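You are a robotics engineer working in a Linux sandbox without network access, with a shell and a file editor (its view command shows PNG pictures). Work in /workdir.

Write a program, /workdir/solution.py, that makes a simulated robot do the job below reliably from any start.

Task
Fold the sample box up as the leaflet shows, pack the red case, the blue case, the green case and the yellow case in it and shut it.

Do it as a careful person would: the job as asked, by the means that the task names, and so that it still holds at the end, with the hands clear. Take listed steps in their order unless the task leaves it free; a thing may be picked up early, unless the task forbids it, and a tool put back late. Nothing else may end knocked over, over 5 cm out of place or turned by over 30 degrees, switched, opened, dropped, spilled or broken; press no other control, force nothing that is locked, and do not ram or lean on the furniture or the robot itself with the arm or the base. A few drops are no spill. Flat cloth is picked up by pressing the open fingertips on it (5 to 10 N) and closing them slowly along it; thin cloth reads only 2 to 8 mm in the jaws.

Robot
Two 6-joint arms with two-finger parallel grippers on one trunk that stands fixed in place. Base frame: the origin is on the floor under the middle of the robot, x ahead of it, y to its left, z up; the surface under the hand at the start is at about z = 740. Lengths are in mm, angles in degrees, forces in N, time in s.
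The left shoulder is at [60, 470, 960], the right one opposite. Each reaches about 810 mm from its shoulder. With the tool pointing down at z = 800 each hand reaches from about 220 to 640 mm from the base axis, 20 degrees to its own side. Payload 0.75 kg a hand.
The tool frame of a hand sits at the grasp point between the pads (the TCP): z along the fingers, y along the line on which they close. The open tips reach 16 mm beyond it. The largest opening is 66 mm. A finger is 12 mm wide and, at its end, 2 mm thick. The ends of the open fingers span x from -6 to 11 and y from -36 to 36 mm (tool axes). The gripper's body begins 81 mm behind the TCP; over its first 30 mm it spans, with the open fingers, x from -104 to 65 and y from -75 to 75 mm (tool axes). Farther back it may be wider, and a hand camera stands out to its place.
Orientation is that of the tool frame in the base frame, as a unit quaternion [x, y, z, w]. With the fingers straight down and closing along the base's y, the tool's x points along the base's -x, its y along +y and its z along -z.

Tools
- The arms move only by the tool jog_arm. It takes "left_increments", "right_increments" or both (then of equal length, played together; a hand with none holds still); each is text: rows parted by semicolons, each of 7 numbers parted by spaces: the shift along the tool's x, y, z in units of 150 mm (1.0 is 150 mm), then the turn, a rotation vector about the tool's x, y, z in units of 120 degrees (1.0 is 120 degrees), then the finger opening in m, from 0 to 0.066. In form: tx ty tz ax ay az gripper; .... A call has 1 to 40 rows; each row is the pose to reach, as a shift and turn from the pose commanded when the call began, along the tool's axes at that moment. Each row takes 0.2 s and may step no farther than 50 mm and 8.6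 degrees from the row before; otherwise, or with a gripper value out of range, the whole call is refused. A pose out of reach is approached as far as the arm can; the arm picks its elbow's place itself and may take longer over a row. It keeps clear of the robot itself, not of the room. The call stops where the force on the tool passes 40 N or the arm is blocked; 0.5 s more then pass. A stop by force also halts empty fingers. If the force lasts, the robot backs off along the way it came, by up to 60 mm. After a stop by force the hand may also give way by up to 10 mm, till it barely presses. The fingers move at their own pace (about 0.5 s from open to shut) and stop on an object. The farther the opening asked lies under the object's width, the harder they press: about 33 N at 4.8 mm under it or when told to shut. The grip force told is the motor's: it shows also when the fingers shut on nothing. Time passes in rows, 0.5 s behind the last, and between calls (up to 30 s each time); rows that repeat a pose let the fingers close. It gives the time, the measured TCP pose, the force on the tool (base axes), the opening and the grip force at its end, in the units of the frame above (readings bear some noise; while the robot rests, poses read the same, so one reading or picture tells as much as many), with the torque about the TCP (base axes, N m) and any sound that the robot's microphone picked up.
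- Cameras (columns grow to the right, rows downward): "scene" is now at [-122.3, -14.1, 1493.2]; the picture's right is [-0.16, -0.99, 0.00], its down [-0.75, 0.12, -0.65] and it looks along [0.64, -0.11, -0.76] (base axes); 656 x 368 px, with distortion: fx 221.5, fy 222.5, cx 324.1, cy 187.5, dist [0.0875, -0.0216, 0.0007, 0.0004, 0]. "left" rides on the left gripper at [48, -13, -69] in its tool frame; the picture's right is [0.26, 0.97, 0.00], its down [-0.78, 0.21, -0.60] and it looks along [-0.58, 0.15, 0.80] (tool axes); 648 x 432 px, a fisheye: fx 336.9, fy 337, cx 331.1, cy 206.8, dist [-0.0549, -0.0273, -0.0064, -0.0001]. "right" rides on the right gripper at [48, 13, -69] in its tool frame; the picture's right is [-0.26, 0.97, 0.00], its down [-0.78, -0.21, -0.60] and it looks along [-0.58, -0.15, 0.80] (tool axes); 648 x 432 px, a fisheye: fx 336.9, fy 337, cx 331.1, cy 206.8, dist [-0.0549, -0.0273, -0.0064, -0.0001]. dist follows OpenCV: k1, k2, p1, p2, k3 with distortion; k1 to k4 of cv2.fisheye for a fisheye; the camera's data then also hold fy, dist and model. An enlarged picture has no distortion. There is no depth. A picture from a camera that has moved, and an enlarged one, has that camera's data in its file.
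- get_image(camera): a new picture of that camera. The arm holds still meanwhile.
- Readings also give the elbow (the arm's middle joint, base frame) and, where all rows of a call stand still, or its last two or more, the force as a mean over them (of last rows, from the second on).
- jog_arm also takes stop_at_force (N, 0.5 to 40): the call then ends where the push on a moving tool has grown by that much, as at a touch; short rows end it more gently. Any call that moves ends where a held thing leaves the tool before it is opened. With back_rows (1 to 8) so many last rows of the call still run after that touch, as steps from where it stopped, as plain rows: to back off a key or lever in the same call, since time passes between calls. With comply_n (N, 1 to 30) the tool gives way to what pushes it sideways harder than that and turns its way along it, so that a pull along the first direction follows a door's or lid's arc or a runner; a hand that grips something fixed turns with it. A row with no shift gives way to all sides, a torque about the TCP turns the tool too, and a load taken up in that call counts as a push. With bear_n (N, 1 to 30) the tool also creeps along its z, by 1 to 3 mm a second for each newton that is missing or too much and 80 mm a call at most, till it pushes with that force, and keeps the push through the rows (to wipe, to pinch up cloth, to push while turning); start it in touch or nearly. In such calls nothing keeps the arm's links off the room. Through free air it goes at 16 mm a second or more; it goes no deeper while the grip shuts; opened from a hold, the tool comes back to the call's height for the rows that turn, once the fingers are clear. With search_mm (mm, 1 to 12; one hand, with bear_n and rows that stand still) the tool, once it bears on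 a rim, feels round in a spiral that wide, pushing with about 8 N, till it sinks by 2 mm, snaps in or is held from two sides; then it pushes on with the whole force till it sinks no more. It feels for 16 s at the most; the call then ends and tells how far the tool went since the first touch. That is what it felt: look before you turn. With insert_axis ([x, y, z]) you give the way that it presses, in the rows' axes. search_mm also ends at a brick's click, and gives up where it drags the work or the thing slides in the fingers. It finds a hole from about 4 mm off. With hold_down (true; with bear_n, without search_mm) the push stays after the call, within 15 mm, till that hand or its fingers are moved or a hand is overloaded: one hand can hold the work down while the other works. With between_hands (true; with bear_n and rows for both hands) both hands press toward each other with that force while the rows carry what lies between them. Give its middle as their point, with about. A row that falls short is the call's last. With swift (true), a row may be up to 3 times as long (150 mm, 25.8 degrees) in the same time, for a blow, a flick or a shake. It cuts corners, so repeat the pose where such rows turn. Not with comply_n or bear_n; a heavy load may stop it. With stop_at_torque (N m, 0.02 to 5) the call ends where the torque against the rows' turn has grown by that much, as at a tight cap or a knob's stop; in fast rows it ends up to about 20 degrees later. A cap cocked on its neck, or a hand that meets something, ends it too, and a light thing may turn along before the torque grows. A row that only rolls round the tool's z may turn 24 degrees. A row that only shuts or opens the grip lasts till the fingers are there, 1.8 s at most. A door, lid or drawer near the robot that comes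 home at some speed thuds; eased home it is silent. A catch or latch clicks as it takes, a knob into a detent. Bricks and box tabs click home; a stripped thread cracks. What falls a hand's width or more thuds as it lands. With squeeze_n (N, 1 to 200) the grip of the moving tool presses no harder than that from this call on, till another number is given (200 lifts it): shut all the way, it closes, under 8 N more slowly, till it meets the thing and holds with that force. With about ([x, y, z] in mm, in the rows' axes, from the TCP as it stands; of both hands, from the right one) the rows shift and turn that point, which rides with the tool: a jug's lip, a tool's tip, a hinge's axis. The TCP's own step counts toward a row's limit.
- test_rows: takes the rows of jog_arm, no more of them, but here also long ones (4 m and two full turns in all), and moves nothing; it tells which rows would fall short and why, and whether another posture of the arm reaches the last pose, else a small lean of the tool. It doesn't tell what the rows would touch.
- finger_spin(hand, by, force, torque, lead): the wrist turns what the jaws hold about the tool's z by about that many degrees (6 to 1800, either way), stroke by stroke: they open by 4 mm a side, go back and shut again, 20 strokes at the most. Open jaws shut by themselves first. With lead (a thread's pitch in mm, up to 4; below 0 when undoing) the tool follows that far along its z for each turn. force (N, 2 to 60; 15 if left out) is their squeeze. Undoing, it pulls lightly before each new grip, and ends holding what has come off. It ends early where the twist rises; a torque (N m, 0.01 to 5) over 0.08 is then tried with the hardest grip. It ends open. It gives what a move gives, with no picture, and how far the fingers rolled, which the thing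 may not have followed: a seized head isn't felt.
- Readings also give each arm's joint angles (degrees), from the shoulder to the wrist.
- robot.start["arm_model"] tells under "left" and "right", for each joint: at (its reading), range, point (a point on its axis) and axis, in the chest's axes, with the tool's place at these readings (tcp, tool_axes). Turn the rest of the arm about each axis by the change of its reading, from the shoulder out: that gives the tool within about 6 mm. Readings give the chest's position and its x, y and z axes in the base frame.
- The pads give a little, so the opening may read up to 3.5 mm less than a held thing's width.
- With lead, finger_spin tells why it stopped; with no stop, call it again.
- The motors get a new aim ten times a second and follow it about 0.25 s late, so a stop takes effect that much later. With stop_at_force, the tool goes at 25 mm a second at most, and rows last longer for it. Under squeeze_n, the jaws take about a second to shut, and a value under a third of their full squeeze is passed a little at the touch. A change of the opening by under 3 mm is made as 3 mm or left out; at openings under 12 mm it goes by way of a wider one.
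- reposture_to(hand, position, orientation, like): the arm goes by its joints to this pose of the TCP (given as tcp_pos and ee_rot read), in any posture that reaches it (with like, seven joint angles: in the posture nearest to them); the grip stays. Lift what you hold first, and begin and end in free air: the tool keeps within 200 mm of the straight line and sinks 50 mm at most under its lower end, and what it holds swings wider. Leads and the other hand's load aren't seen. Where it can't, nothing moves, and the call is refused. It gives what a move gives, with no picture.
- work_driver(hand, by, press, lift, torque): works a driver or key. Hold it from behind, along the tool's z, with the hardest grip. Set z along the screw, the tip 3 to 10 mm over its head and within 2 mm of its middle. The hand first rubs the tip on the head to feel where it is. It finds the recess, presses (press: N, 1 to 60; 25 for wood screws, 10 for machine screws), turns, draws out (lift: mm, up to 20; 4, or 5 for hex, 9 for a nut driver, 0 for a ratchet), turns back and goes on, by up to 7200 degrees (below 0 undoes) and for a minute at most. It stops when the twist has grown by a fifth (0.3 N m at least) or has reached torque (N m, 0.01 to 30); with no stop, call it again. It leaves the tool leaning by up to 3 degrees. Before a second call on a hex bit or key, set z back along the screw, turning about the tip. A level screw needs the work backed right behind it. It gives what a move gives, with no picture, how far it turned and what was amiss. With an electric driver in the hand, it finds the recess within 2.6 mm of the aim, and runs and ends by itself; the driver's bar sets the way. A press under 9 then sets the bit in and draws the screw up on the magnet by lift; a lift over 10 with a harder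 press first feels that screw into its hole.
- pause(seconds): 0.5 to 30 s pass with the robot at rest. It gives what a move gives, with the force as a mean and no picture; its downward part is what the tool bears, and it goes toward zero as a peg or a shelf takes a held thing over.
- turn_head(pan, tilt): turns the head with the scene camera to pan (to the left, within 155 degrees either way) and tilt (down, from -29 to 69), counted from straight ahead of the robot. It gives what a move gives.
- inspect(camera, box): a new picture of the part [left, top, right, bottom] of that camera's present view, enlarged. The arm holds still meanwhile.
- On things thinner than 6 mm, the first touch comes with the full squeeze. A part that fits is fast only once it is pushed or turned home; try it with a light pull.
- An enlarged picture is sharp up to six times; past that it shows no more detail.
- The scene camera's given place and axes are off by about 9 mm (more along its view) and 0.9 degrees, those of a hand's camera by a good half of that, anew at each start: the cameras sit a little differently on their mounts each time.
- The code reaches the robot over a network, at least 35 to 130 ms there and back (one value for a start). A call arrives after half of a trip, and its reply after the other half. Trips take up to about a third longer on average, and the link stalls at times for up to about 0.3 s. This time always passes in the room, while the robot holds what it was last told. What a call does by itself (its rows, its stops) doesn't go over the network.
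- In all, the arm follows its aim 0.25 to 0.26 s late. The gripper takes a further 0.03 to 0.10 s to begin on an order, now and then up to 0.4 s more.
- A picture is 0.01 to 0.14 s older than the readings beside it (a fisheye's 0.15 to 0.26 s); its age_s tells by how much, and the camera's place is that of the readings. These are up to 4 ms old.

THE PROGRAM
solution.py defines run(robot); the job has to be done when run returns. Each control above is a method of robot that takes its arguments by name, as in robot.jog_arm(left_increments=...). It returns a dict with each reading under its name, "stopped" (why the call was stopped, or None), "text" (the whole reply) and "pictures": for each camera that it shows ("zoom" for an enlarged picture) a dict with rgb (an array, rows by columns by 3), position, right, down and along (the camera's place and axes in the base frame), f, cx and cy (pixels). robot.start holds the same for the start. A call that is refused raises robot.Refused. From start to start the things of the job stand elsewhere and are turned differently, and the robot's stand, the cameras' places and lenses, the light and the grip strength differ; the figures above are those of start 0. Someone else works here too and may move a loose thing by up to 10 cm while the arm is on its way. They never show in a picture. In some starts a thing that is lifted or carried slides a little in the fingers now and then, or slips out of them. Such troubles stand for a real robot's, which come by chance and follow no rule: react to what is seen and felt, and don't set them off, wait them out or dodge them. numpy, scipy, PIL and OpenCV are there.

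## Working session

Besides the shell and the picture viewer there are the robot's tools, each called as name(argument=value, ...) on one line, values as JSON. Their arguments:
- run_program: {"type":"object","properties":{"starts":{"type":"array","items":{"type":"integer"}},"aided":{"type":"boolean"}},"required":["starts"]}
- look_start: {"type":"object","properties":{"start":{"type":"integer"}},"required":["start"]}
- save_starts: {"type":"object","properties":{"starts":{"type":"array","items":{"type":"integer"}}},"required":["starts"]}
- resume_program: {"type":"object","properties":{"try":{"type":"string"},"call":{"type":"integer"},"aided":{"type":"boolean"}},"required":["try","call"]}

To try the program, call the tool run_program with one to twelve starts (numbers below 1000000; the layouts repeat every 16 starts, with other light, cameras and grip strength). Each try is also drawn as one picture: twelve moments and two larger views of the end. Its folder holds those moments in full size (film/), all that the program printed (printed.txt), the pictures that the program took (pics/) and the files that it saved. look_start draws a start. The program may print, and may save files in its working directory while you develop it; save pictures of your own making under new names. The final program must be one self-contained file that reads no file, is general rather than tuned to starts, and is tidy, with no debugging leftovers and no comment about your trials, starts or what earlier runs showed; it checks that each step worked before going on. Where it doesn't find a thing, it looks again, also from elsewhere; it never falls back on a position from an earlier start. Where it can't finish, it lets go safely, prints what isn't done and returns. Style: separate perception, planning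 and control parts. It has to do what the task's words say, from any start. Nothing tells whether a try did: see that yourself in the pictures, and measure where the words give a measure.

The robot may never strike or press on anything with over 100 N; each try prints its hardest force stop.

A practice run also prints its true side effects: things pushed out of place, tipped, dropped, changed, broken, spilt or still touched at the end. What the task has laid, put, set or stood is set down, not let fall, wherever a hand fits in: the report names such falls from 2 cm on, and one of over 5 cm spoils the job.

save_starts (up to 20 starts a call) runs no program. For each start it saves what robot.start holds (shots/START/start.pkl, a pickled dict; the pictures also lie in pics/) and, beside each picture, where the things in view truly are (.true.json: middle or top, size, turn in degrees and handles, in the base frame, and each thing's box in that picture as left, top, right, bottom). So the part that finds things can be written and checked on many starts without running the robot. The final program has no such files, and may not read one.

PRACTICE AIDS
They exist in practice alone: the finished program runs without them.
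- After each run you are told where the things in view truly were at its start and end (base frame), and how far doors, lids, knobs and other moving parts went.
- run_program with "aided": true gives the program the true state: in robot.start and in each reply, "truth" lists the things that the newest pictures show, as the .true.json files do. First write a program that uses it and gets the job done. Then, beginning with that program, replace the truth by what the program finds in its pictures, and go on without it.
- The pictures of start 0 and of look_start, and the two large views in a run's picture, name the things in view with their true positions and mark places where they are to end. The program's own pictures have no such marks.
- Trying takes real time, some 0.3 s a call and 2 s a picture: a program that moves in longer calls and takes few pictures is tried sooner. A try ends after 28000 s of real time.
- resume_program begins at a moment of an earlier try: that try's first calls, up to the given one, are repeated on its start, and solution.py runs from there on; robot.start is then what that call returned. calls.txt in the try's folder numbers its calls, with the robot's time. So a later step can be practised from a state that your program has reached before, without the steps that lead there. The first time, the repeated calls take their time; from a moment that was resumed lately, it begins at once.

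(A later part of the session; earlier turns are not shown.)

```bash
cd /workdir; cat src/geom.py src/armmodel.py src/boxmodel.py
```

```text
import functools
import itertools
import re

import cv2
import numpy as np
from scipy.ndimage import map_coordinates
from scipy.spatial import cKDTree
from scipy.spatial.transform import Rotation

# ======================================================================================
# Geometry (mm, degrees; a pose is a 4 x 4 matrix)
# ======================================================================================

TABLE_Z = 740.0
UP = np.array([0.0, 0.0, 1.0])


class Failed(Exception):
    """A step of the job could not be done."""


def vec(*values):
    return np.array(values, float)


def unit(v):
    v = np.asarray(v, float)
    return v / (np.linalg.norm(v, axis=-1, keepdims=True) + 1e-12)


def sin(deg):
    return np.sin(np.radians(deg))


def cos(deg):
    return np.cos(np.radians(deg))


def heading(v):
    return float(np.degrees(np.arctan2(v[1], v[0])))


def wrap(deg, period=360.0):
    return (deg + period / 2) % period - period / 2


def pose(p=(0.0, 0.0, 0.0), R=None):
    T = np.eye(4)
    T[:3, 3] = p
    if R is not None:
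        T[:3, :3] = R
    return T


def inverse(T):
    return pose(-T[:3, :3].T @ T[:3, 3], T[:3, :3].T)


def apply(T, points):
    return np.asarray(points, float) @ T[:3, :3].T + T[:3, 3]


def turn(rotation_vector):
    return cv2.Rodrigues(np.radians(np.asarray(rotation_vector, float)))[0]


def turn_of(R):
    return np.degrees(Rotation.from_matrix(R[:3, :3]).as_rotvec())


def rx(deg):
    c, s = cos(deg), sin(deg)
    return np.array([[1, 0, 0], [0, c, -s], [0, s, c]])


def ry(deg):
    c, s = cos(deg), sin(deg)
    return np.array([[c, 0, s], [0, 1, 0], [-s, 0, c]])


def rz(deg):
    c, s = cos(deg), sin(deg)
    return np.array([[c, -s, 0], [s, c, 0], [0, 0, 1]])


def nudge(x):
    """The pose of a shift x[:3] and a rotation vector x[3:]."""
    return pose(x[:3], turn(x[3:6]))


def nudge_of(T):
    return np.r_[T[:3, 3], turn_of(T)]


def on_table(x, y, yaw):
    return pose((x, y, TABLE_Z), rz(yaw))


def blend(A, B, f):
    return pose(A[:3, 3] + f * (B[:3, 3] - A[:3, 3]),
                A[:3, :3] @ turn(f * turn_of(A[:3, :3].T @ B[:3, :3])))


def gap_between(A, B):
    """Distance and angle between two poses."""
    D = inverse(A) @ B
    return np.linalg.norm(D[:3, 3]), np.linalg.norm(turn_of(D))
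from geom import *

# ======================================================================================
# Model of the arms
# ======================================================================================

SIDE = {"left": 1, "right": -1}
UPPER_ARM, FOREARM, WRIST_TO_TCP = np.hypot(60.0, 300.0), 300.0, 199.8
WRIST_TO_TOOL = np.array([[0.0, 0, 1], [0, 1, 0], [-1, 0, 0]])
JOINT_AXIS = (2, 1, 1, 0, 1, 0)
JOINT_LOW = vec(-170, -100, 12, -150, 8, -170)
JOINT_HIGH = vec(170, 67, 170, 150, 122, 170)
LINK_MASSES = ((1, (20, 0, 210), 0.79), (2, (110, 0, 0), 0.32), (3, (50, 0, 0), 0.41),
               (4, (45, 0, 0), 0.12), (5, (5, 0, 0), 0.62))
JOINT_GIVE = vec(0.55, 0.175, 0.22, 0.5, 0.5, 2.0)       # degrees per N m

# The fingertip is a chisel: its edge runs along the tool's x, its middle is at TIP.
TIP = vec(3.55, 0.0, 16.0)
TIP_HALF_WIDTH = 5.15
WIDE_OPEN = 66.0


def shoulder(hand):
    return vec(60.0, 470.0 * SIDE[hand], 960.0)


def joint_frames(hand, q):
    frames = [pose(shoulder(hand), rz(q[0]))]
    for shift, R in (((0, 0, 0), ry(q[1])), ((60, 0, 300), ry(q[2] - 90)), ((200, 0, 0), rx(q[3])),
                     ((100, 0, 0), ry(q[4])), ((105, 0, 0), rx(q[5])),
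                     ((WRIST_TO_TCP - 105, 0, 0), WRIST_TO_TOOL)):
        frames.append(frames[-1] @ pose(shift, R))
    return frames


def tool_at(hand, q):
    return joint_frames(hand, q)[-1]


def joints_for(hand, T):
    """Joint angles for a tool pose (or a stack of them), elbow up and wrist bent down."""
    x, y, z = T[..., :3, 0], T[..., :3, 1], T[..., :3, 2]
    w = T[..., :3, 3] - WRIST_TO_TCP * z - shoulder(hand)
    d = np.linalg.norm(w, axis=-1)
    a, b = UPPER_ARM, FOREARM
    at_shoulder = np.arccos(np.clip((a * a + d * d - b * b) / (2 * a * d), -1, 1))
    at_wrist = np.arccos(np.clip((b * b + d * d - a * a) / (2 * b * d), -1, 1))
    rise, q1 = np.arcsin(w[..., 2] / d), np.arctan2(w[..., 1], w[..., 0])
    q2, pitch = np.arctan2(60.0, -300.0) - np.pi / 2 - rise - at_shoulder, at_wrist - rise
    c1, s1, cp, sp = np.cos(q1), np.sin(q1), np.cos(pitch), np.sin(pitch)

    def along_forearm(v):
        return (c1 * v[..., 0] + s1 * v[..., 1]) * cp - sp * v[..., 2]

    side, up = c1 * z[..., 1] - s1 * z[..., 0], (c1 * z[..., 0] + s1 * z[..., 1]) * sp + cp * z[..., 2]
    return np.degrees(np.stack([q1, q2, pitch + np.pi / 2 - q2, np.arctan2(side, -up),
                                np.arccos(np.clip(along_forearm(z), -1, 1)),
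                                np.arctan2(along_forearm(y), -along_forearm(x))], -1))


def joint_margin(hand, T):
    """Degrees left to the nearest joint limit; negative where the pose is out of reach."""
    q = joints_for(hand, T)
    return np.minimum(q - JOINT_LOW, JOINT_HIGH - q).min(-1)


def joint_torques(frames, point, force, upto=5):
    """Torques (N m) that a force at a point has about the joints up to the given one."""
    torques = np.zeros(6)
    for j in range(upto + 1):
        r, a = point - frames[j][:3, 3], frames[j][:3, JOINT_AXIS[j]]
        torques[j] = (a[0] * (r[1] * force[2] - r[2] * force[1]) + a[1] * (r[2] * force[0] - r[0] * force[2])
                      + a[2] * (r[0] * force[1] - r[1] * force[0])) / 1000
    return torques


def sag_and_friction(frames):
    """By how many degrees each joint hangs off its command, and the half width of its dead band."""
    g = sum(joint_torques(frames, apply(frames[k], at), (0, 0, -9.81 * m), k) for k, at, m in LINK_MASSES)
    sag = vec(0, 0.15, 0, 0, 0, 0) + vec(0, 0.135, 0.175, 0.5, 0.55, 0) * g
    band = vec(0.25, 0.15, 0.35, 0.18, 0.15, 0.3) + vec(0, 0.085, 0.025, 0, 0, 0) * np.abs(g)
    return sag, band


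def true_tool(hand, read, errors):
    """Where the tool is, from its reading and the arm's errors (6 joint offsets, a shift of the base)."""
    q = joints_for(hand, read)
    return pose(errors[6:9]) @ tool_at(hand, q + errors[:6]) @ inverse(tool_at(hand, q)) @ read


def joints_to_read(hand, T, errors):
    """The joint readings at which the tool truly is at T."""
    return joints_for(hand, pose(-errors[6:9]) @ T) - errors[:6]
from armmodel import *

# ======================================================================================
# Model of the box. Box frame: origin under the middle of the floor, u across the blank,
# v along it toward the lid, z up. "+" and "-" name the parts at positive and negative u.
# ======================================================================================

CARD = 2.8                      # thickness
SIDE_U, WALL_V, WALL_H = 91.5, 76.6, 45.1
EAR_V, WING_U = 73.3, 87.0
TOP_V, INNER_V, INNER_END_V = -121.6, -128.3, -170.4
LID_V, FLAP_V, FLAP_END_V = 121.6, 264.7, 300.7
SLOTS = [[(s * 33, -67.5), (s * 69, -67.5), (s * 69, -72), (s * 33, -72)] for s in (1, -1)]


def mirrored(half):
    return half + [(-u, v) for u, v in reversed(half)]


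def make_panels():
    """name: (parent, a point of the hinge, its axis, outline), all as in the flat blank."""
    panels = {
        "floor": (None, (0, 0), (1, 0), mirrored([(SIDE_U, -WALL_V), (SIDE_U, WALL_V)])),
        "front": ("floor", (0, -WALL_V), (-1, 0), mirrored([(93, TOP_V), (93, -80), (SIDE_U, -WALL_V)])),
        "top": ("front", (0, TOP_V), (-1, 0), mirrored([(88.5, INNER_V), (88.5, TOP_V)])),
        "inner": ("top", (0, INNER_V), (-1, 0), mirrored(
            [(33, INNER_END_V), (35, -173.4), (66, -173.4), (68, INNER_END_V), (86, INNER_END_V), (88.5, INNER_V)])),
        "back": ("floor", (0, WALL_V), (1, 0), mirrored([(92.5, WALL_V), (92.5, LID_V)])),
        "lid": ("back", (0, LID_V), (1, 0), mirrored([(88.5, LID_V), (88.5, FLAP_V)])),
        "flap": ("lid", (0, FLAP_V), (1, 0), mirrored([(83, FLAP_V), (71, FLAP_END_V)])),
    }
    for s, tag in ((1, "+"), (-1, "-")):
        def sided(points):
            return [(s * u, v) for u, v in points[::s]]
        panels["side" + tag] = ("floor", (s * SIDE_U, 0), (0, -s), sided(
            [(SIDE_U, -EAR_V), (136.6, -EAR_V), (136.6, EAR_V), (SIDE_U, EAR_V)]))
        panels["front ear" + tag] = ("side" + tag, (0, -EAR_V), (-1, 0), sided(
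            [(95.3, -EAR_V), (95.3, -131), (125, -131), (134.5, -112), (134.5, -EAR_V)]))
        panels["back ear" + tag] = ("side" + tag, (0, EAR_V), (1, 0), sided(
            [(134.5, EAR_V), (134.5, 106), (125, 125), (95.3, 125), (95.3, EAR_V)]))
        panels["wing" + tag] = ("lid", (s * WING_U, 0), (0, -s), sided(
            [(88.5, 128), (96, 129.5), (103, 134), (110, 142), (118, 154), (124.5, 167), (124.5, 242), (88.5, 256.5)]))
    return {name: (parent, vec(*at, CARD / 2), vec(*axis, 0), np.array(outline, float))
            for name, (parent, at, axis, outline) in panels.items()}


PANELS = make_panels()
HINGES = [name for name in PANELS if name != "floor"]


def panel_poses(angles):
    """For each panel, the pose that takes its points of the flat blank to their folded places."""
    poses = {"floor": np.eye(4)}
    for name in HINGES:
        parent, at, axis, _ = PANELS[name]
        R = turn(axis * angles.get(name, 0.0))
        poses[name] = poses[parent] @ pose(at - R @ at, R)
    return poses


def inside_polygon(outline, points):
    """Which of the points (.., 2) lie within the outline."""
    x, y = points[..., 0], points[..., 1]
    inside = np.zeros(x.shape, bool)
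    for (ax, ay), (bx, by) in zip(outline, np.roll(outline, -1, 0)):
        if ay != by:
            inside ^= ((ay > y) != (by > y)) & (x < ax + (y - ay) * (bx - ax) / (by - ay))
    return inside


def make_rim(step=4.0):
    """Points along the cut edges: their panel's number, place, outward normal, and their edge's number."""
    rim = []
    edge = 0
    for number, (name, (_, _, _, outline)) in enumerate(PANELS.items()):
        for loop in [outline] + ([np.array(s, float) for s in SLOTS] if name == "floor" else []):
            for a, b in zip(loop, np.roll(loop, -1, 0)):
                length = np.linalg.norm(b - a)
                if length < 6:
                    continue
                edge += 1
                t = (b - a) / length
                n = vec(t[1], -t[0])
                if inside_polygon(loop, (a + b) / 2 + 0.3 * n) == (loop is outline):
                    n = -n
                for d in np.linspace(2, length - 2, max(2, int(length / step))):
                    p = a + d * t
                    joined = loop is outline and any(inside_polygon(o[3], p + 1.8 * n) for o in PANELS.values())
                    rim.append((number, *p, *n, edge, joined))
    rim = np.array(rim)
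    return rim[:, 0].astype(int), rim[:, 1:3], rim[:, 3:5], rim[:, 5].astype(int), rim[:, 6] > 0


RIM_PANEL, RIM_AT, RIM_NORMAL, RIM_EDGE, RIM_IS_CREASE = make_rim()
```

```bash
cd /workdir; cat src/vision.py
```

```text
from boxmodel import *

# ======================================================================================
# Perception
# ======================================================================================

PLATE_X, PLATE_Z = 174.0, 834.0         # front edge of the plate that the arms stand on


def camera_pose(picture):
    U, _, V = np.linalg.svd(np.stack([picture["right"], picture["down"], picture["along"]], 1))
    return pose(picture["position"], U @ V)


def tool_reading(reply, hand):
    return pose(reply[hand + "_tcp_pos"], Rotation.from_quat(reply[hand + "_ee_rot"]).as_matrix())


def project(picture, points):
    """Pixels of points that are given in the camera's frame."""
    x, y, z = points[..., 0], points[..., 1], points[..., 2]
    k = picture.get("dist")
    if picture.get("model") == "fisheye":
        r = np.hypot(x, y) + 1e-9
        angle = np.arctan2(r, z)
        t = np.minimum(angle, 1.3) ** 2
        scale = angle * (1 + t * (k[0] + t * (k[1] + t * (k[2] + t * k[3])))) / r
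        a, b = x * scale, y * scale
    else:
        a, b = x / np.maximum(z, 1.0), y / np.maximum(z, 1.0)
        if picture.get("model") == "radial":
            t = np.minimum(a * a + b * b, 3.2)
            g = 1 + t * (k[0] + t * (k[1] + t * k[4]))
            a, b = (a * g + 2 * k[2] * a * b + k[3] * (t + 2 * a * a),
                    b * g + k[2] * (t + 2 * b * b) + 2 * k[3] * a * b)
    return np.stack([a * picture["f"] + picture["cx"], b * picture.get("fy", picture["f"]) + picture["cy"]], -1)


def sample(image, pixels, order=1):
    return map_coordinates(image, [pixels[..., 1], pixels[..., 0]], order=order)


def brownness(rgb):
    f = cv2.GaussianBlur(rgb.astype("f4"), (0, 0), 0.7)
    return f[..., 0] - f[..., 2]


def block(x, y, z):
    return np.array([(a, b, c) for a in x for b in y for c in z], float)


FINGER_SECTIONS = ((16, (-1.6, 8.7), (0, 1.5)), (-10, (-10.5, 14.2), (2.3, 12)), (-36, (-19, 19.5), (4.6, 23)),
                   (-44, (-23, 25), (5.3, 25)), (-54, (-26, 29), (6, 26.5)), (-81, (-20, 22), (6.5, 27)))


def finger_solids(opening):
    """Convex pieces of both fingers, as corner points in the tool frame."""
    solids = []
    for s in (1, -1):
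        rings = [block(x, s * (opening / 2 + vec(*y)), (z,)) for z, x, y in FINGER_SECTIONS]
        solids += [np.vstack(pair) for pair in zip(rings, rings[1:])]
    return solids


def hand_body_solids(hand):
    return [block((-32, 36), (-75, 75), (-81, -114)), block((40, 70), (-SIDE[hand] * 3, -SIDE[hand] * 30), (-68, -100)),
            block((-104, -30), (-26, 26), (-88, -150)), block((-32, 32), (-32, 32), (-114, -225))]


def arm_solids(hand, tool, opening):
    """Convex pieces of a whole arm in the base frame."""
    frames = joint_frames(hand, joints_for(hand, tool))
    solids = [apply(tool, solid) for solid in finger_solids(opening) + hand_body_solids(hand)]
    solids.append(apply(frames[2], block((-40, 330), (-48, 48), (-36, 36))))
    solids.append(apply(frames[1], block((-36, 85), (-55, 55), (-40, 335))))
    return solids


def blot_out(mask, picture, solid):
    """Clear the pixels that a convex solid (camera frame) covers."""
    i, j = np.triu_indices(len(solid), 1)
    f = np.linspace(0, 1, 7)[:, None, None]
    points = (solid[i] * (1 - f) + solid[j] * f).reshape(-1, 3)
    points = points[points[:, 2] > 4]
    if len(points) > 2:
        pixels = np.clip(project(picture, points), -4000, 4000).astype(np.int32)
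        cv2.fillConvexPoly(mask, cv2.convexHull(pixels), 0)


def clear_view(picture, camera, solids, margin):
    """1 where the picture shows the room and not the robot."""
    height, width = picture["rgb"].shape[:2]
    mask = np.ones((height, width), np.uint8)
    if picture.get("model") == "fisheye":
        rows, columns = np.mgrid[:height, :width]
        mask[np.hypot(columns - picture["cx"], rows - picture["cy"]) > 0.93 * picture["f"]] = 0
    plate = [block((-200, PLATE_X), (y, y + 150), (PLATE_Z - 62, PLATE_Z)) for y in range(-600, 600, 150)]
    for solid in solids + plate:
        blot_out(mask, picture, apply(inverse(camera), solid))
    return cv2.erode(mask, np.ones((2 * margin + 1,) * 2, np.uint8), borderValue=0)


def falling_edges(image, clear, pixels, normals, reach, level):
    """Offsets along the normals to where the image falls most sharply nearby, and where that was found."""
    steps = np.arange(-reach - 2, reach + 2.1, 0.5)
    line = pixels[:, None] + normals[:, None] * steps[None, :, None]
    values, seen = sample(image, line), sample(clear, line, 0) > 0
    fall = (values[:, :-4] - values[:, 4:]) * (seen[:, :-4] & seen[:, 4:])
    a, b, c = fall[:, :-2], fall[:, 1:-1], fall[:, 2:]
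    peak = (b >= a) & (b > c) & (b > level / 2) & seen[:, :-6] & seen[:, 6:]
    score = peak * np.minimum(b, level) * np.exp(-0.5 * (steps[3:-3] / reach) ** 2)
    i, j = np.arange(len(pixels)), score.argmax(1)
    a, b, c = a[i, j], b[i, j], c[i, j]
    return steps[3:-3][j] + 0.5 * np.clip(0.5 * (a - c) / (a - 2 * b + c - 1e-9), -1, 1), score.max(1) > 0


def finger_outline(opening):
    """Points on the edges of the fingers that a hand's own camera sees against the room, and their directions."""
    points, along = [], []
    for s in (1, -1):
        y = s * opening / 2
        edges = [((8.7, y + s * 0.46, 16), (0.208, s * 0.414, -1), s, np.linspace(2, 30, 15))]
        if opening > 15:
            edges += [((8.7, y, 16), (-1, 0, 0), -s, np.linspace(2.5, 8, 5)),
                      ((-1.6, y, 16), (-0.331, s * 0.088, -1), -s, np.linspace(3, 30, 12))]
        for start, direction, sense, lengths in edges:
            points += [vec(*start) + vec(*direction) * d for d in lengths]
            along += [vec(*direction) * sense] * len(lengths)
    return np.array(points), np.array(along)


def first_hits(poses, eye, rays):
    """For rays from the eye (box frame): how many ray lengths away the nearest panel is, and its number."""
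    nearest, which = np.full(len(rays), np.inf), np.full(len(rays), -1)
    for number, (name, (_, _, _, outline)) in enumerate(PANELS.items()):
        T = inverse(poses[name])
        o, d = apply(T, eye), rays @ T[:3, :3].T
        for z in (0.0, CARD):
            t = (z - o[2]) / np.where(np.abs(d[:, 2]) < 1e-9, 1e-9, d[:, 2])
            at = o[:2] + t[:, None] * d[:, :2]
            hit = (t > 0) & (t < nearest) & inside_polygon(outline, at)
            if name == "floor":
                hit &= ~((np.abs(np.abs(at[:, 0]) - 51) < 18) & (np.abs(at[:, 1] + 69.75) < 2.25))
            nearest[hit], which[hit] = t[hit], number
    return nearest, which


def fold_points(poses, panel, points):
    stack = np.array([poses[name] for name in PANELS])[panel]
    return np.einsum("nij,nj->ni", stack[:, :3, :3], points) + stack[:, :3, 3]


class Estimate:
    """What is known of the arms' and cameras' errors and of the box, as a mean and a covariance."""

    ARM = {"left": slice(0, 9), "right": slice(15, 24)}
    MOUNT = {"left": slice(9, 15), "right": slice(24, 30), "scene": slice(30, 36)}
    PLAY = slice(36, 42)        # the error of the hand in the picture at hand that the model leaves
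    BOX = slice(42, 45)
    ANGLES = slice(45, 45 + len(HINGES))

    def __init__(self, start):
        arm = [1, 1.2, 1.5, 2.5, 2, 2, 4, 4, 4, 4, 4, 4, 0.4, 0.4, 0.4]
        spread = vec(*arm, *arm, 7, 7, 9, 0.7, 0.7, 0.7, *[1] * 6, 1, 1, 1, *[0.05] * len(HINGES))
        self.x, self.cov = np.zeros(len(spread)), np.diag(spread ** 2)
        self.mount = {h: inverse(tool_reading(start, h)) @ camera_pose(start["pictures"][h]) for h in SIDE}

    @property
    def box(self):
        return on_table(*self.x[self.BOX])

    @property
    def angles(self):
        return dict(zip(HINGES, self.x[self.ANGLES]))

    def tool(self, hand, read):
        return true_tool(hand, read, self.x[self.ARM[hand]])

    def joints(self, hand, tool):
        return joints_to_read(hand, tool, self.x[self.ARM[hand]])

    def reset(self, part, mean, spread):
        self.x[part] = mean
        self.cov[part, :] = self.cov[:, part] = 0
        self.cov[part, part] = np.diag(np.asarray(spread, float) ** 2)

    def box_may_have_moved(self, mm, degrees):
        self.cov[self.BOX, self.BOX] += np.diag(vec(mm, mm, degrees) ** 2)

    def expect(self, hinge, angle, spread):
        i = self.ANGLES.start + HINGES.index(hinge)
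        self.reset(slice(i, i + 1), angle, [spread])

    def camera(self, name, picture, x=None):
        """The true pose of the camera that took a picture."""
        x = self.x if x is None else x
        if name == "scene":
            return camera_pose(picture) @ nudge(x[self.MOUNT[name]])
        tool = true_tool(name, camera_pose(picture) @ inverse(self.mount[name]), x[self.ARM[name]])
        return tool @ nudge(x[self.PLAY]) @ self.camera_in_tool(name, x)

    def camera_in_tool(self, hand, x):
        return nudge(x[self.MOUNT[hand]]) @ self.mount[hand]

    def refine(self, measure, free, reaches):
        """Fit the state to edges. measure(x, reach) searches for them and gives a function of the state
        for their misses in pixels, and their weights. Returns the last misses."""
        prior, information = self.x.copy(), np.linalg.inv(self.cov)
        x, gained, misses = self.x.copy(), 0, np.zeros(0)
        for reach in reaches:
            miss, weight = measure(x, reach)
            if len(weight) < 8:
                return np.zeros(0)
            misses = miss(x)
            J = np.zeros((len(misses), len(x)))
            for i in free:
                step = np.zeros(len(x))
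                step[i] = 0.01
                J[:, i] = (miss(x + step) - misses) / 0.01
            scale, dx = max(reach / 5, 0.6), np.zeros(len(x))
            for widen in (3, 2, 1.4, 1, 1):
                w = weight / scale ** 2 / (1 + ((misses + J @ dx) / (scale * widen)) ** 2) ** 2
                gained = J.T @ (J * w[:, None])
                dx = -np.linalg.solve(information + gained, J.T @ (w * misses) + information @ (x - prior))
            x, misses = x + dx, misses + J @ dx
        self.x, self.cov = x, np.linalg.inv(information + gained)
        return misses

    def see_fingers(self, hand, picture, opening):
        """Find the camera's place on the hand from its fingertips, seen against the card."""
        image = brownness(picture["rgb"])
        clear = np.ones(image.shape, np.uint8)
        points, along = finger_outline(opening)

        def pixels(x, at):
            return project(picture, apply(inverse(self.camera_in_tool(hand, x)), at))

        def measure(x, reach):
            p = pixels(x, points)
            n = unit(pixels(x, points + 0.3 * along) - p)[:, ::-1] * (-1, 1)
            offset, found = falling_edges(image, clear, p, n, reach, np.percentile(image, 85) / 2.5)
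            target, n, at = (p + n * offset[:, None])[found], n[found], points[found]
            return lambda y: ((pixels(y, at) - target) * n).sum(1), np.full(len(at), 0.3)

        part = self.MOUNT[hand]
        return self.refine(measure, range(part.start, part.stop), (40, 30, 20, 12, 6, 3, 3))

    def see_box(self, name, picture, solids, reaches):
        """Update from the outline of the box in a picture; solids are the robot's parts that may hide it."""
        self.reset(self.PLAY, 0, (0.7, 0.7, 0.5, 0.15, 0.15, 0.15))
        image = brownness(picture["rgb"])
        clear = clear_view(picture, self.camera(name, picture), solids, 4 + reaches[0] // 4)
        level = max(np.percentile(image[clear > 0], 95) / 2.5, 10) if clear.any() else 10
        folded = {}

        def view(x):
            key = x[self.ANGLES].tobytes()
            if key not in folded:
                folded[key] = panel_poses(dict(zip(HINGES, x[self.ANGLES])))
            return inverse(self.camera(name, picture, x)) @ on_table(*x[self.BOX]), folded[key]

        def measure(x, reach):
            to_camera, poses = view(x)
            eye = inverse(to_camera)[:3, 3]
            faces = np.array([CARD * (apply(inverse(poses[p]), eye)[2] > CARD / 2) for p in PANELS])
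            keep = ~RIM_IS_CREASE
            panel = RIM_PANEL[keep]
            flat = np.c_[RIM_AT[keep], faces[panel]]
            out = np.c_[RIM_NORMAL[keep], np.zeros(len(flat))]
            at, beside, ahead = (fold_points(poses, panel, flat + d) for d in (0, out, np.cross(UP, out)))
            inner = fold_points(poses, panel, flat - 0.3 * out)
            outer = fold_points(poses, panel, flat + 1.5 * out)
            behind, what = first_hits(poses, eye, outer - eye)
            shown = (first_hits(poses, eye, inner - eye)[0] > 0.999) & ((what < 0) | (what == panel))
            p, p_out, p_ahead = (project(picture, apply(to_camera, a)) for a in (at, beside, ahead))
            n = unit(p_ahead - p)[:, ::-1] * (1, -1)
            across = ((p_out - p) * n).sum(1)
            n *= np.sign(across)[:, None]
            shown &= (apply(to_camera, at)[:, 2] > 20) & (np.abs(across) > 0.2) & (sample(clear, p, 0) > 0)
            panel, flat, p, n, edge = panel[shown], flat[shown], p[shown], n[shown], RIM_EDGE[keep][shown]
            self.expected = len(p)
            if not len(p):
                return None, ()
            offset, found = falling_edges(image, clear, p, n, reach, level)
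            panel, flat, target, n, edge = (a[found] for a in (panel, flat, p + n * offset[:, None], n, edge))
            self.matched = (p, target)

            def miss(y):
                T, P = view(y)
                return ((project(picture, apply(T, fold_points(P, panel, flat))) - target) * n).sum(1)
            return miss, 1 / np.maximum(np.bincount(edge)[edge] / 1.5, 3) if len(edge) else ()

        parts = [self.MOUNT[name], self.BOX] + ([self.ARM[name], self.PLAY] if name in SIDE else [])
        free = [i for part in parts for i in range(part.start, part.stop)]
        free += [i for i in range(self.ANGLES.start, self.ANGLES.stop) if self.cov[i, i] > 0.01]
        misses = self.refine(measure, free, reaches)
        return np.sum(np.abs(misses) < 1.2), self.expected


def table_view(picture, camera, xs, ys, z):
    """The pixels at which the picture shows a grid of points at one height."""
    X, Y = np.meshgrid(xs, ys, indexing="ij")
    return project(picture, apply(inverse(camera), np.stack([X, Y, np.full_like(X, z)], -1))).astype("f4")


def find_blank(picture, camera, solids):
    """The place and turn of the flat blank in a picture of the table, and how well it matches (0 to 1)."""
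    cell, half = 4.0, 85
    xs, ys = np.arange(-240, 1100, cell), np.arange(-760, 760, cell)
    pixels = table_view(picture, camera, xs, ys, TABLE_Z + CARD)
    rgb = cv2.remap(picture["rgb"], pixels, None, cv2.INTER_LINEAR).astype("f4")
    seen = cv2.remap(clear_view(picture, camera, solids, 2), pixels, None, cv2.INTER_NEAREST) > 0
    r, g, b = rgb[..., 0], rgb[..., 1], rgb[..., 2]
    card = (r > 55) & (r - b > 0.24 * r) & (g > 0.62 * r) & (g < 0.92 * r) & (b > 0.3 * r)
    evidence = (np.where(card, 1, -1) * seen).astype("f4")
    best = (-np.inf,)
    for yaw in np.arange(-180, 180, 3.0):
        shape = np.zeros((2 * half + 1,) * 2, np.uint8)
        for _, _, _, outline in PANELS.values():
            corners = outline @ rz(yaw)[:2, :2].T / cell + half
            cv2.fillPoly(shape, [np.round(corners[:, ::-1] * 16).astype(np.int32)], 1, shift=4)
        template = 2 * shape.astype("f4") - cv2.dilate(shape, np.ones((9, 9), np.uint8))
        scores = cv2.matchTemplate(evidence, template, cv2.TM_CCORR)
        i, j = np.unravel_index(scores.argmax(), scores.shape)
        if scores[i, j] > best[0]:
            best = (scores[i, j], xs[i + half], ys[j + half], yaw, scores[i, j] / np.abs(template).sum())
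    return vec(*best[1:4]), best[4]
```

```bash
cd /workdir; cat src/control.py src/work.py
```

```text
from vision import *

# ======================================================================================
# Control
# ======================================================================================

HAND_DOWN = np.diag([-1.0, 1.0, -1.0])


class Stopped(Failed):
    """The robot ended a move by itself."""


def tip_at(point, R, part=(0, 0, 0)):
    """The tool's pose with the middle of the tips (or a part beside it, in tool axes) at a point."""
    return pose(point, R) @ pose(-TIP - vec(*part))


def raised(T, mm):
    return pose((0, 0, mm)) @ T


def raised_to(T, height):
    return raised(T, max(0.0, height - apply(T, TIP)[2]))


class Hand:
    """One arm: what it was told, what it reads, and how its joints trail their command."""

    def __init__(self, name, start, estimate):
        self.name, self.estimate = name, estimate
        self.command = self.goal = None
        self.synced = False                 # whether the command is known exactly
        self.grip = WIDE_OPEN
        self.trim = np.zeros((2, 6))        # learnt lag of each joint, turning down and up
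        self.sense = np.zeros(6)            # which way each joint last turned
        self.force = np.zeros(3)
        self.take(start)

    def take(self, reply):
        self.read = tool_reading(reply, self.name)
        self.width = reply[self.name + "_grip_width"]
        self.felt = vec(*reply[self.name + "_contact_force"])

    @property
    def tool(self):
        return self.estimate.tool(self.name, self.read)

    @property
    def tip(self):
        return apply(self.tool, TIP)

    def commands(self, steps):
        """The poses to command so that the tool goes through these (pose, force) steps, in spite of
        its sag and of the dead band of its joints."""
        q_now = joints_for(self.name, self.read if self.force @ self.force < 1 else self.read_goal)
        commands, self.turned = [], np.zeros(6, bool)
        for tool, force in steps:
            q = self.estimate.joints(self.name, tool)
            frames = joint_frames(self.name, q)
            sag, band = sag_and_friction(frames)
            push = JOINT_GIVE * joint_torques(frames, apply(tool, TIP), force)
            bearing_down = (np.abs(push) > 0.3) & (force @ force > 50)
            moves = np.abs(q - q_now) > np.where(bearing_down, 0.6, 0.05)
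            self.sense = np.where(moves, np.sign(q - q_now), np.where(bearing_down, np.sign(push), self.sense))
            self.turned |= moves
            q_now = np.where(moves, q, q_now)
            lag = self.sense * band * np.where(bearing_down, 0.5, 1) + np.where(self.sense > 0, self.trim[1], self.trim[0])
            commands.append(tool_at(self.name, q - sag + lag + push))
        self.read_goal = tool_at(self.name, q)
        return commands

    def slacken(self):
        """After a stop the arm is told to stay where it is."""
        q = joints_for(self.name, self.read)
        self.command = tool_at(self.name, q - sag_and_friction(joint_frames(self.name, q))[0])
        self.goal, self.force, self.synced = self.tool, np.zeros(3), False

    def learn(self):
        """After a free move: take part of what each joint fell short into its lag."""
        short = self.estimate.joints(self.name, self.goal) - joints_for(self.name, self.read)
        for j in np.flatnonzero(self.turned & (np.abs(short) < 1.5)):
            row = int(self.sense[j] > 0)
            gain = 0.6 if short[j] * self.sense[j] > 0 else 0.3
            self.trim[row, j] = np.clip(self.trim[row, j] + gain * short[j], -0.6, 0.6)


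class Way:
    """A waypoint: the tool's pose, the opening (None: as before), the force to push with at the tip,
    and the pace in mm a row."""

    def __init__(self, tool, grip=None, force=(0, 0, 0), pace=20.0, rest=0):
        self.tool, self.grip, self.force, self.pace, self.rest = tool, grip, vec(*force), pace, rest

    def seen_from(self, T):
        return Way(T @ self.tool, self.grip, T[:3, :3] @ self.force, self.pace, self.rest)


class Motion:
    """Moves one or both hands through waypoints given as true poses."""

    def __init__(self, robot, estimate):
        self.robot = robot
        self.hands = {name: Hand(name, robot.start, estimate) for name in SIDE}

    def take(self, reply):
        for hand in self.hands.values():
            hand.take(reply)
        self.reply = reply
        return reply

    def command(self, name, tool):
        """Command a pose outright."""
        self.take(self.robot.reposture_to(hand=name, position=tool[:3, 3].tolist(),
                                          orientation=Rotation.from_matrix(tool[:3, :3]).as_quat().tolist()))
        self.hands[name].command, self.hands[name].synced = tool, True
        print("     cmd", name, self.reply["stopped"], self.reply["time_s"], self.hands[name].felt, nudge_of(inverse(tool) @ self.hands[name].read))

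    def reposture(self, name, tool):
        self.command(name, tool)
        self.hands[name].goal, self.hands[name].force = self.hands[name].tool, np.zeros(3)

    def steps(self, paths):
        """Cut waypoints, played together, into rows of (pose, force, opening) for each hand."""
        last = {n: Way(self.hands[n].goal, self.hands[n].grip, self.hands[n].force) for n in paths}
        rows = {n: [] for n in paths}
        for ways in zip(*paths.values()):
            count = 1
            for name, way in zip(paths, ways):
                mm, degrees = gap_between(last[name].tool, way.tool)
                count = max(count, int(np.ceil(max(mm / way.pace, degrees / min(6.0, way.pace * 0.6)))))
            rest = max(way.rest for way in ways)
            for name, way in zip(paths, ways):
                a = last[name]
                grip = a.grip if way.grip is None else way.grip
                for k in range(1, count + rest + 1):
                    f = min(k / count, 1.0)
                    tool = blend(a.tool @ pose(TIP), way.tool @ pose(TIP), f) @ pose(-TIP)
                    rows[name].append((tool, a.force + f * (way.force - a.force), a.grip + f * (grip - a.grip)))
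                last[name] = Way(way.tool, grip, way.force)
        return rows

    def run(self, paths, free=False, **options):
        """paths: for each hand that moves, its waypoints. free: nothing is touched at their end."""
        rows = self.steps(paths)
        poses, grips = {}, {}
        for name, steps in rows.items():
            hand = self.hands[name]
            poses[name] = hand.commands([step[:2] for step in steps])
            grips[name] = [step[2] for step in steps]
            hand.goal, hand.force = steps[-1][:2]
        self.play(poses, grips, options)
        if free:
            for name in paths:
                self.hands[name].learn()

    def play(self, poses, grips, options, carrying=False):
        """Send commanded poses, with rows put in where a step would be too long. Card that slips from
        between the fingers ends a call and slackens both arms; the rest is then sent again."""
        todo = [{name: (poses[name][k], grips[name][k]) for name in poses} for k in range(len(next(iter(poses.values()))))]
        while todo:
            rows, last = [], {name: self.hands[name].command for name in poses}
            for step in todo:
                gaps = np.array([gap_between(last[name], step[name][0]) for name in poses])
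                count = int(np.ceil(max((gaps / (45.0, 8.0)).max(), 1e-6)))
                rows += [{name: (blend(last[name], step[name][0], i / count), step[name][1]) for name in poses}
                         for i in range(1, count + 1)]
                last = {name: step[name][0] for name in poses}
            batch, texts = rows[:40], {}
            for name in poses:
                hand = self.hands[name]
                numbers = [np.r_[nudge_of(inverse(hand.command) @ row[name][0]) / ([150] * 3 + [120] * 3),
                                 np.clip(row[name][1], 0, WIDE_OPEN) / 1000] for row in batch]
                texts[name + "_increments"] = ";".join(" ".join("%.6f" % v for v in row) for row in numbers)
                hand.command, hand.grip = batch[-1][name]
            stopped = self.take(self.robot.jog_arm(**texts, **options))["stopped"]
            if "out of reach" in self.reply["text"]:
                stopped = "a pose was out of reach"
                print([l for l in self.reply["text"].split("\n") if "out of reach" in l])
            todo = rows[40:]
            if stopped:
                if carrying or "left the tool" not in stopped:
                    for hand in self.hands.values():
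                        hand.slacken()
                    raise Stopped(stopped)
                print("   (", stopped, ")")
                done = re.search(r"row (\d+)", stopped)
                done = int(done.group(1)) if done else len(batch)
                for name in sorted(SIDE, key=lambda n: n in poses):
                    self.command(name, rows[done - 1][name][0] if name in poses else self.hands[name].command)
                todo = rows[done:]

    def move(self, name, *ways, free=False, **options):
        self.run({name: list(ways)}, free, **options)

    def settle(self, name, tolerance=1.0, tries=4):
        """Close in on the goal in free air."""
        hand = self.hands[name]
        for _ in range(tries):
            if np.linalg.norm(hand.tip - apply(hand.goal, TIP)) < tolerance:
                break
            self.move(name, Way(hand.goal), free=True)

    def path_to(self, name, tool, grip, height):
        """Waypoints that lift the tip to a height, carry it over and set it at the pose."""
        hand = self.hands[name]
        ends = [raised_to(T, height) for T in (hand.goal, tool)]
        q = [joints_for(name, T) for T in ends]
        tips = [apply(T, TIP) for T in ends]
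        ways = [Way(ends[0], pace=25)]
        count = int(np.abs(q[1] - q[0]).max() / 25) + 1
        for f in np.arange(1, count + 1) / count:
            R = tool_at(name, q[0] + f * (q[1] - q[0]))[:3, :3] if f < 1 else tool[:3, :3]
            ways.append(Way(tip_at(tips[0] + f * (tips[1] - tips[0]), R), grip, pace=40))
        return ways + [Way(tool, pace=25)]

    def travel(self, name, tool, grip=None, height=TABLE_Z + 110):
        self.move(name, *self.path_to(name, tool, grip, height), free=True)
from control import *


def pointing(direction, chisel):
    """The tool's axes with the fingers along direction and its x as near to chisel as may be."""
    z = unit(direction)
    x = unit(vec(*chisel) - z * (z @ vec(*chisel)))
    return np.stack([x, np.cross(z, x), z], 1)


def leaning(azimuth, lean, roll=0.0):
    """The tool's axes with the fingers down, leant by lean so that they point toward azimuth; at roll 0
    the camera is on the side that they point away from."""
    return rz(azimuth) @ ry(-lean) @ rz(roll) @ HAND_DOWN


def bearing(hand, point):
    return heading(vec(*point) - shoulder(hand))


class Cell:
    def __init__(self, robot):
        self.robot = robot
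        self.estimate = Estimate(robot.start)
        self.motion = Motion(robot, self.estimate)
        self.hands = self.motion.hands

    def solids(self):
        return [s for h in self.hands.values() for s in arm_solids(h.name, h.tool, h.width)]

    def picture(self, camera):
        return self.robot.get_image(camera=camera)["pictures"][camera]

    def park_pose(self, hand):
        return pose((300, 400 * SIDE[hand], 960), leaning(-30 * SIDE[hand], 0))

    def zoom(self, points, margin=6):
        """An enlarged scene picture that holds these points of the base frame."""
        pixels = project(self.overview, apply(inverse(self.estimate.camera("scene", self.overview)), points))
        size = self.overview["rgb"].shape[1::-1]
        low, high = np.clip(pixels.min(0) - margin, 0, size), np.clip(pixels.max(0) + margin, 0, size)
        return self.robot.inspect(camera="scene", box=[int(v) for v in (*low, *high)])["pictures"]["zoom"]

    def corners(self, names=PANELS):
        poses = panel_poses(self.estimate.angles)
        return np.vstack([apply(self.estimate.box @ poses[n], np.c_[PANELS[n][3], np.zeros(len(PANELS[n][3]))])
                          for n in names])

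    def survey(self):
        est = self.estimate
        for hand in SIDE:
            self.motion.reposture(hand, self.park_pose(hand))
        self.robot.turn_head(pan=0, tilt=55)
        self.overview = self.picture("scene")
        place, match = find_blank(self.overview, est.camera("scene", self.overview), self.solids())
        est.reset(est.BOX, place, (30, 30, 5))
        zoom = self.zoom(self.corners(), 10)
        fits = []
        middle = vec(0, (FLAP_END_V + INNER_END_V) / 2, 0)
        state = est.x.copy(), est.cov.copy()
        for guess in (place, vec(*apply(on_table(*place), 2 * middle)[:2], wrap(place[2] + 180))):
            est.x, est.cov = state[0].copy(), state[1].copy()
            est.reset(est.BOX, guess, (30, 30, 5))
            fits.append((est.see_box("scene", zoom, self.solids(), (20, 14, 10, 6, 4, 3, 3)), est.x, est.cov))
        print("blank", place, match, [f[0] for f in fits])
        _, est.x, est.cov = max(fits, key=lambda f: f[0][0])

    def look(self, hand, reaches=(8, 5, 3, 3)):
        self.last = self.picture(hand)
        return self.estimate.see_box(hand, self.last, self.solids(), reaches)

    def calibrate(self, hand):
        est, s = self.estimate, SIDE[hand]
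        views = [((0, 20 + 40 * s, 45), 20, 0), ((0, 30 * s, 110), 10, 60), ((0, 60 + 60 * s, 120), 15, -60),
                 ((-20, 60 + 130 * s, 90), -10, 0), ((20, 60 * s, 100), 30, 0)]
        for k, (at, lean, roll) in enumerate(views):
            p = apply(est.box, at)
            p[0] = np.clip(p[0], 290, 440)
            T = tip_at(p, leaning(bearing(hand, p), lean, roll))
            if joint_margin(hand, T) < 0:
                print("skip view", k)
                continue
            if k == 0:
                self.motion.move(hand, Way(pose((0, 0, 70)) @ T, pace=40))
            self.motion.move(hand, Way(T, pace=30, rest=1), free=True)
            picture = self.picture(hand)
            if k == 0:
                m = est.see_fingers(hand, picture, self.hands[hand].width)
                print("fingers", len(m), np.median(np.abs(m)))
                continue
            r = est.see_box(hand, picture, self.solids(), (40, 30, 20, 12, 8, 5, 3, 3) if k < 3 else (16, 10, 6, 3, 3))
            print(hand, k, r, est.x[est.PLAY], est.x[est.BOX])
        self.motion.move(hand, Way(self.park_pose(hand), pace=40), free=True)
```

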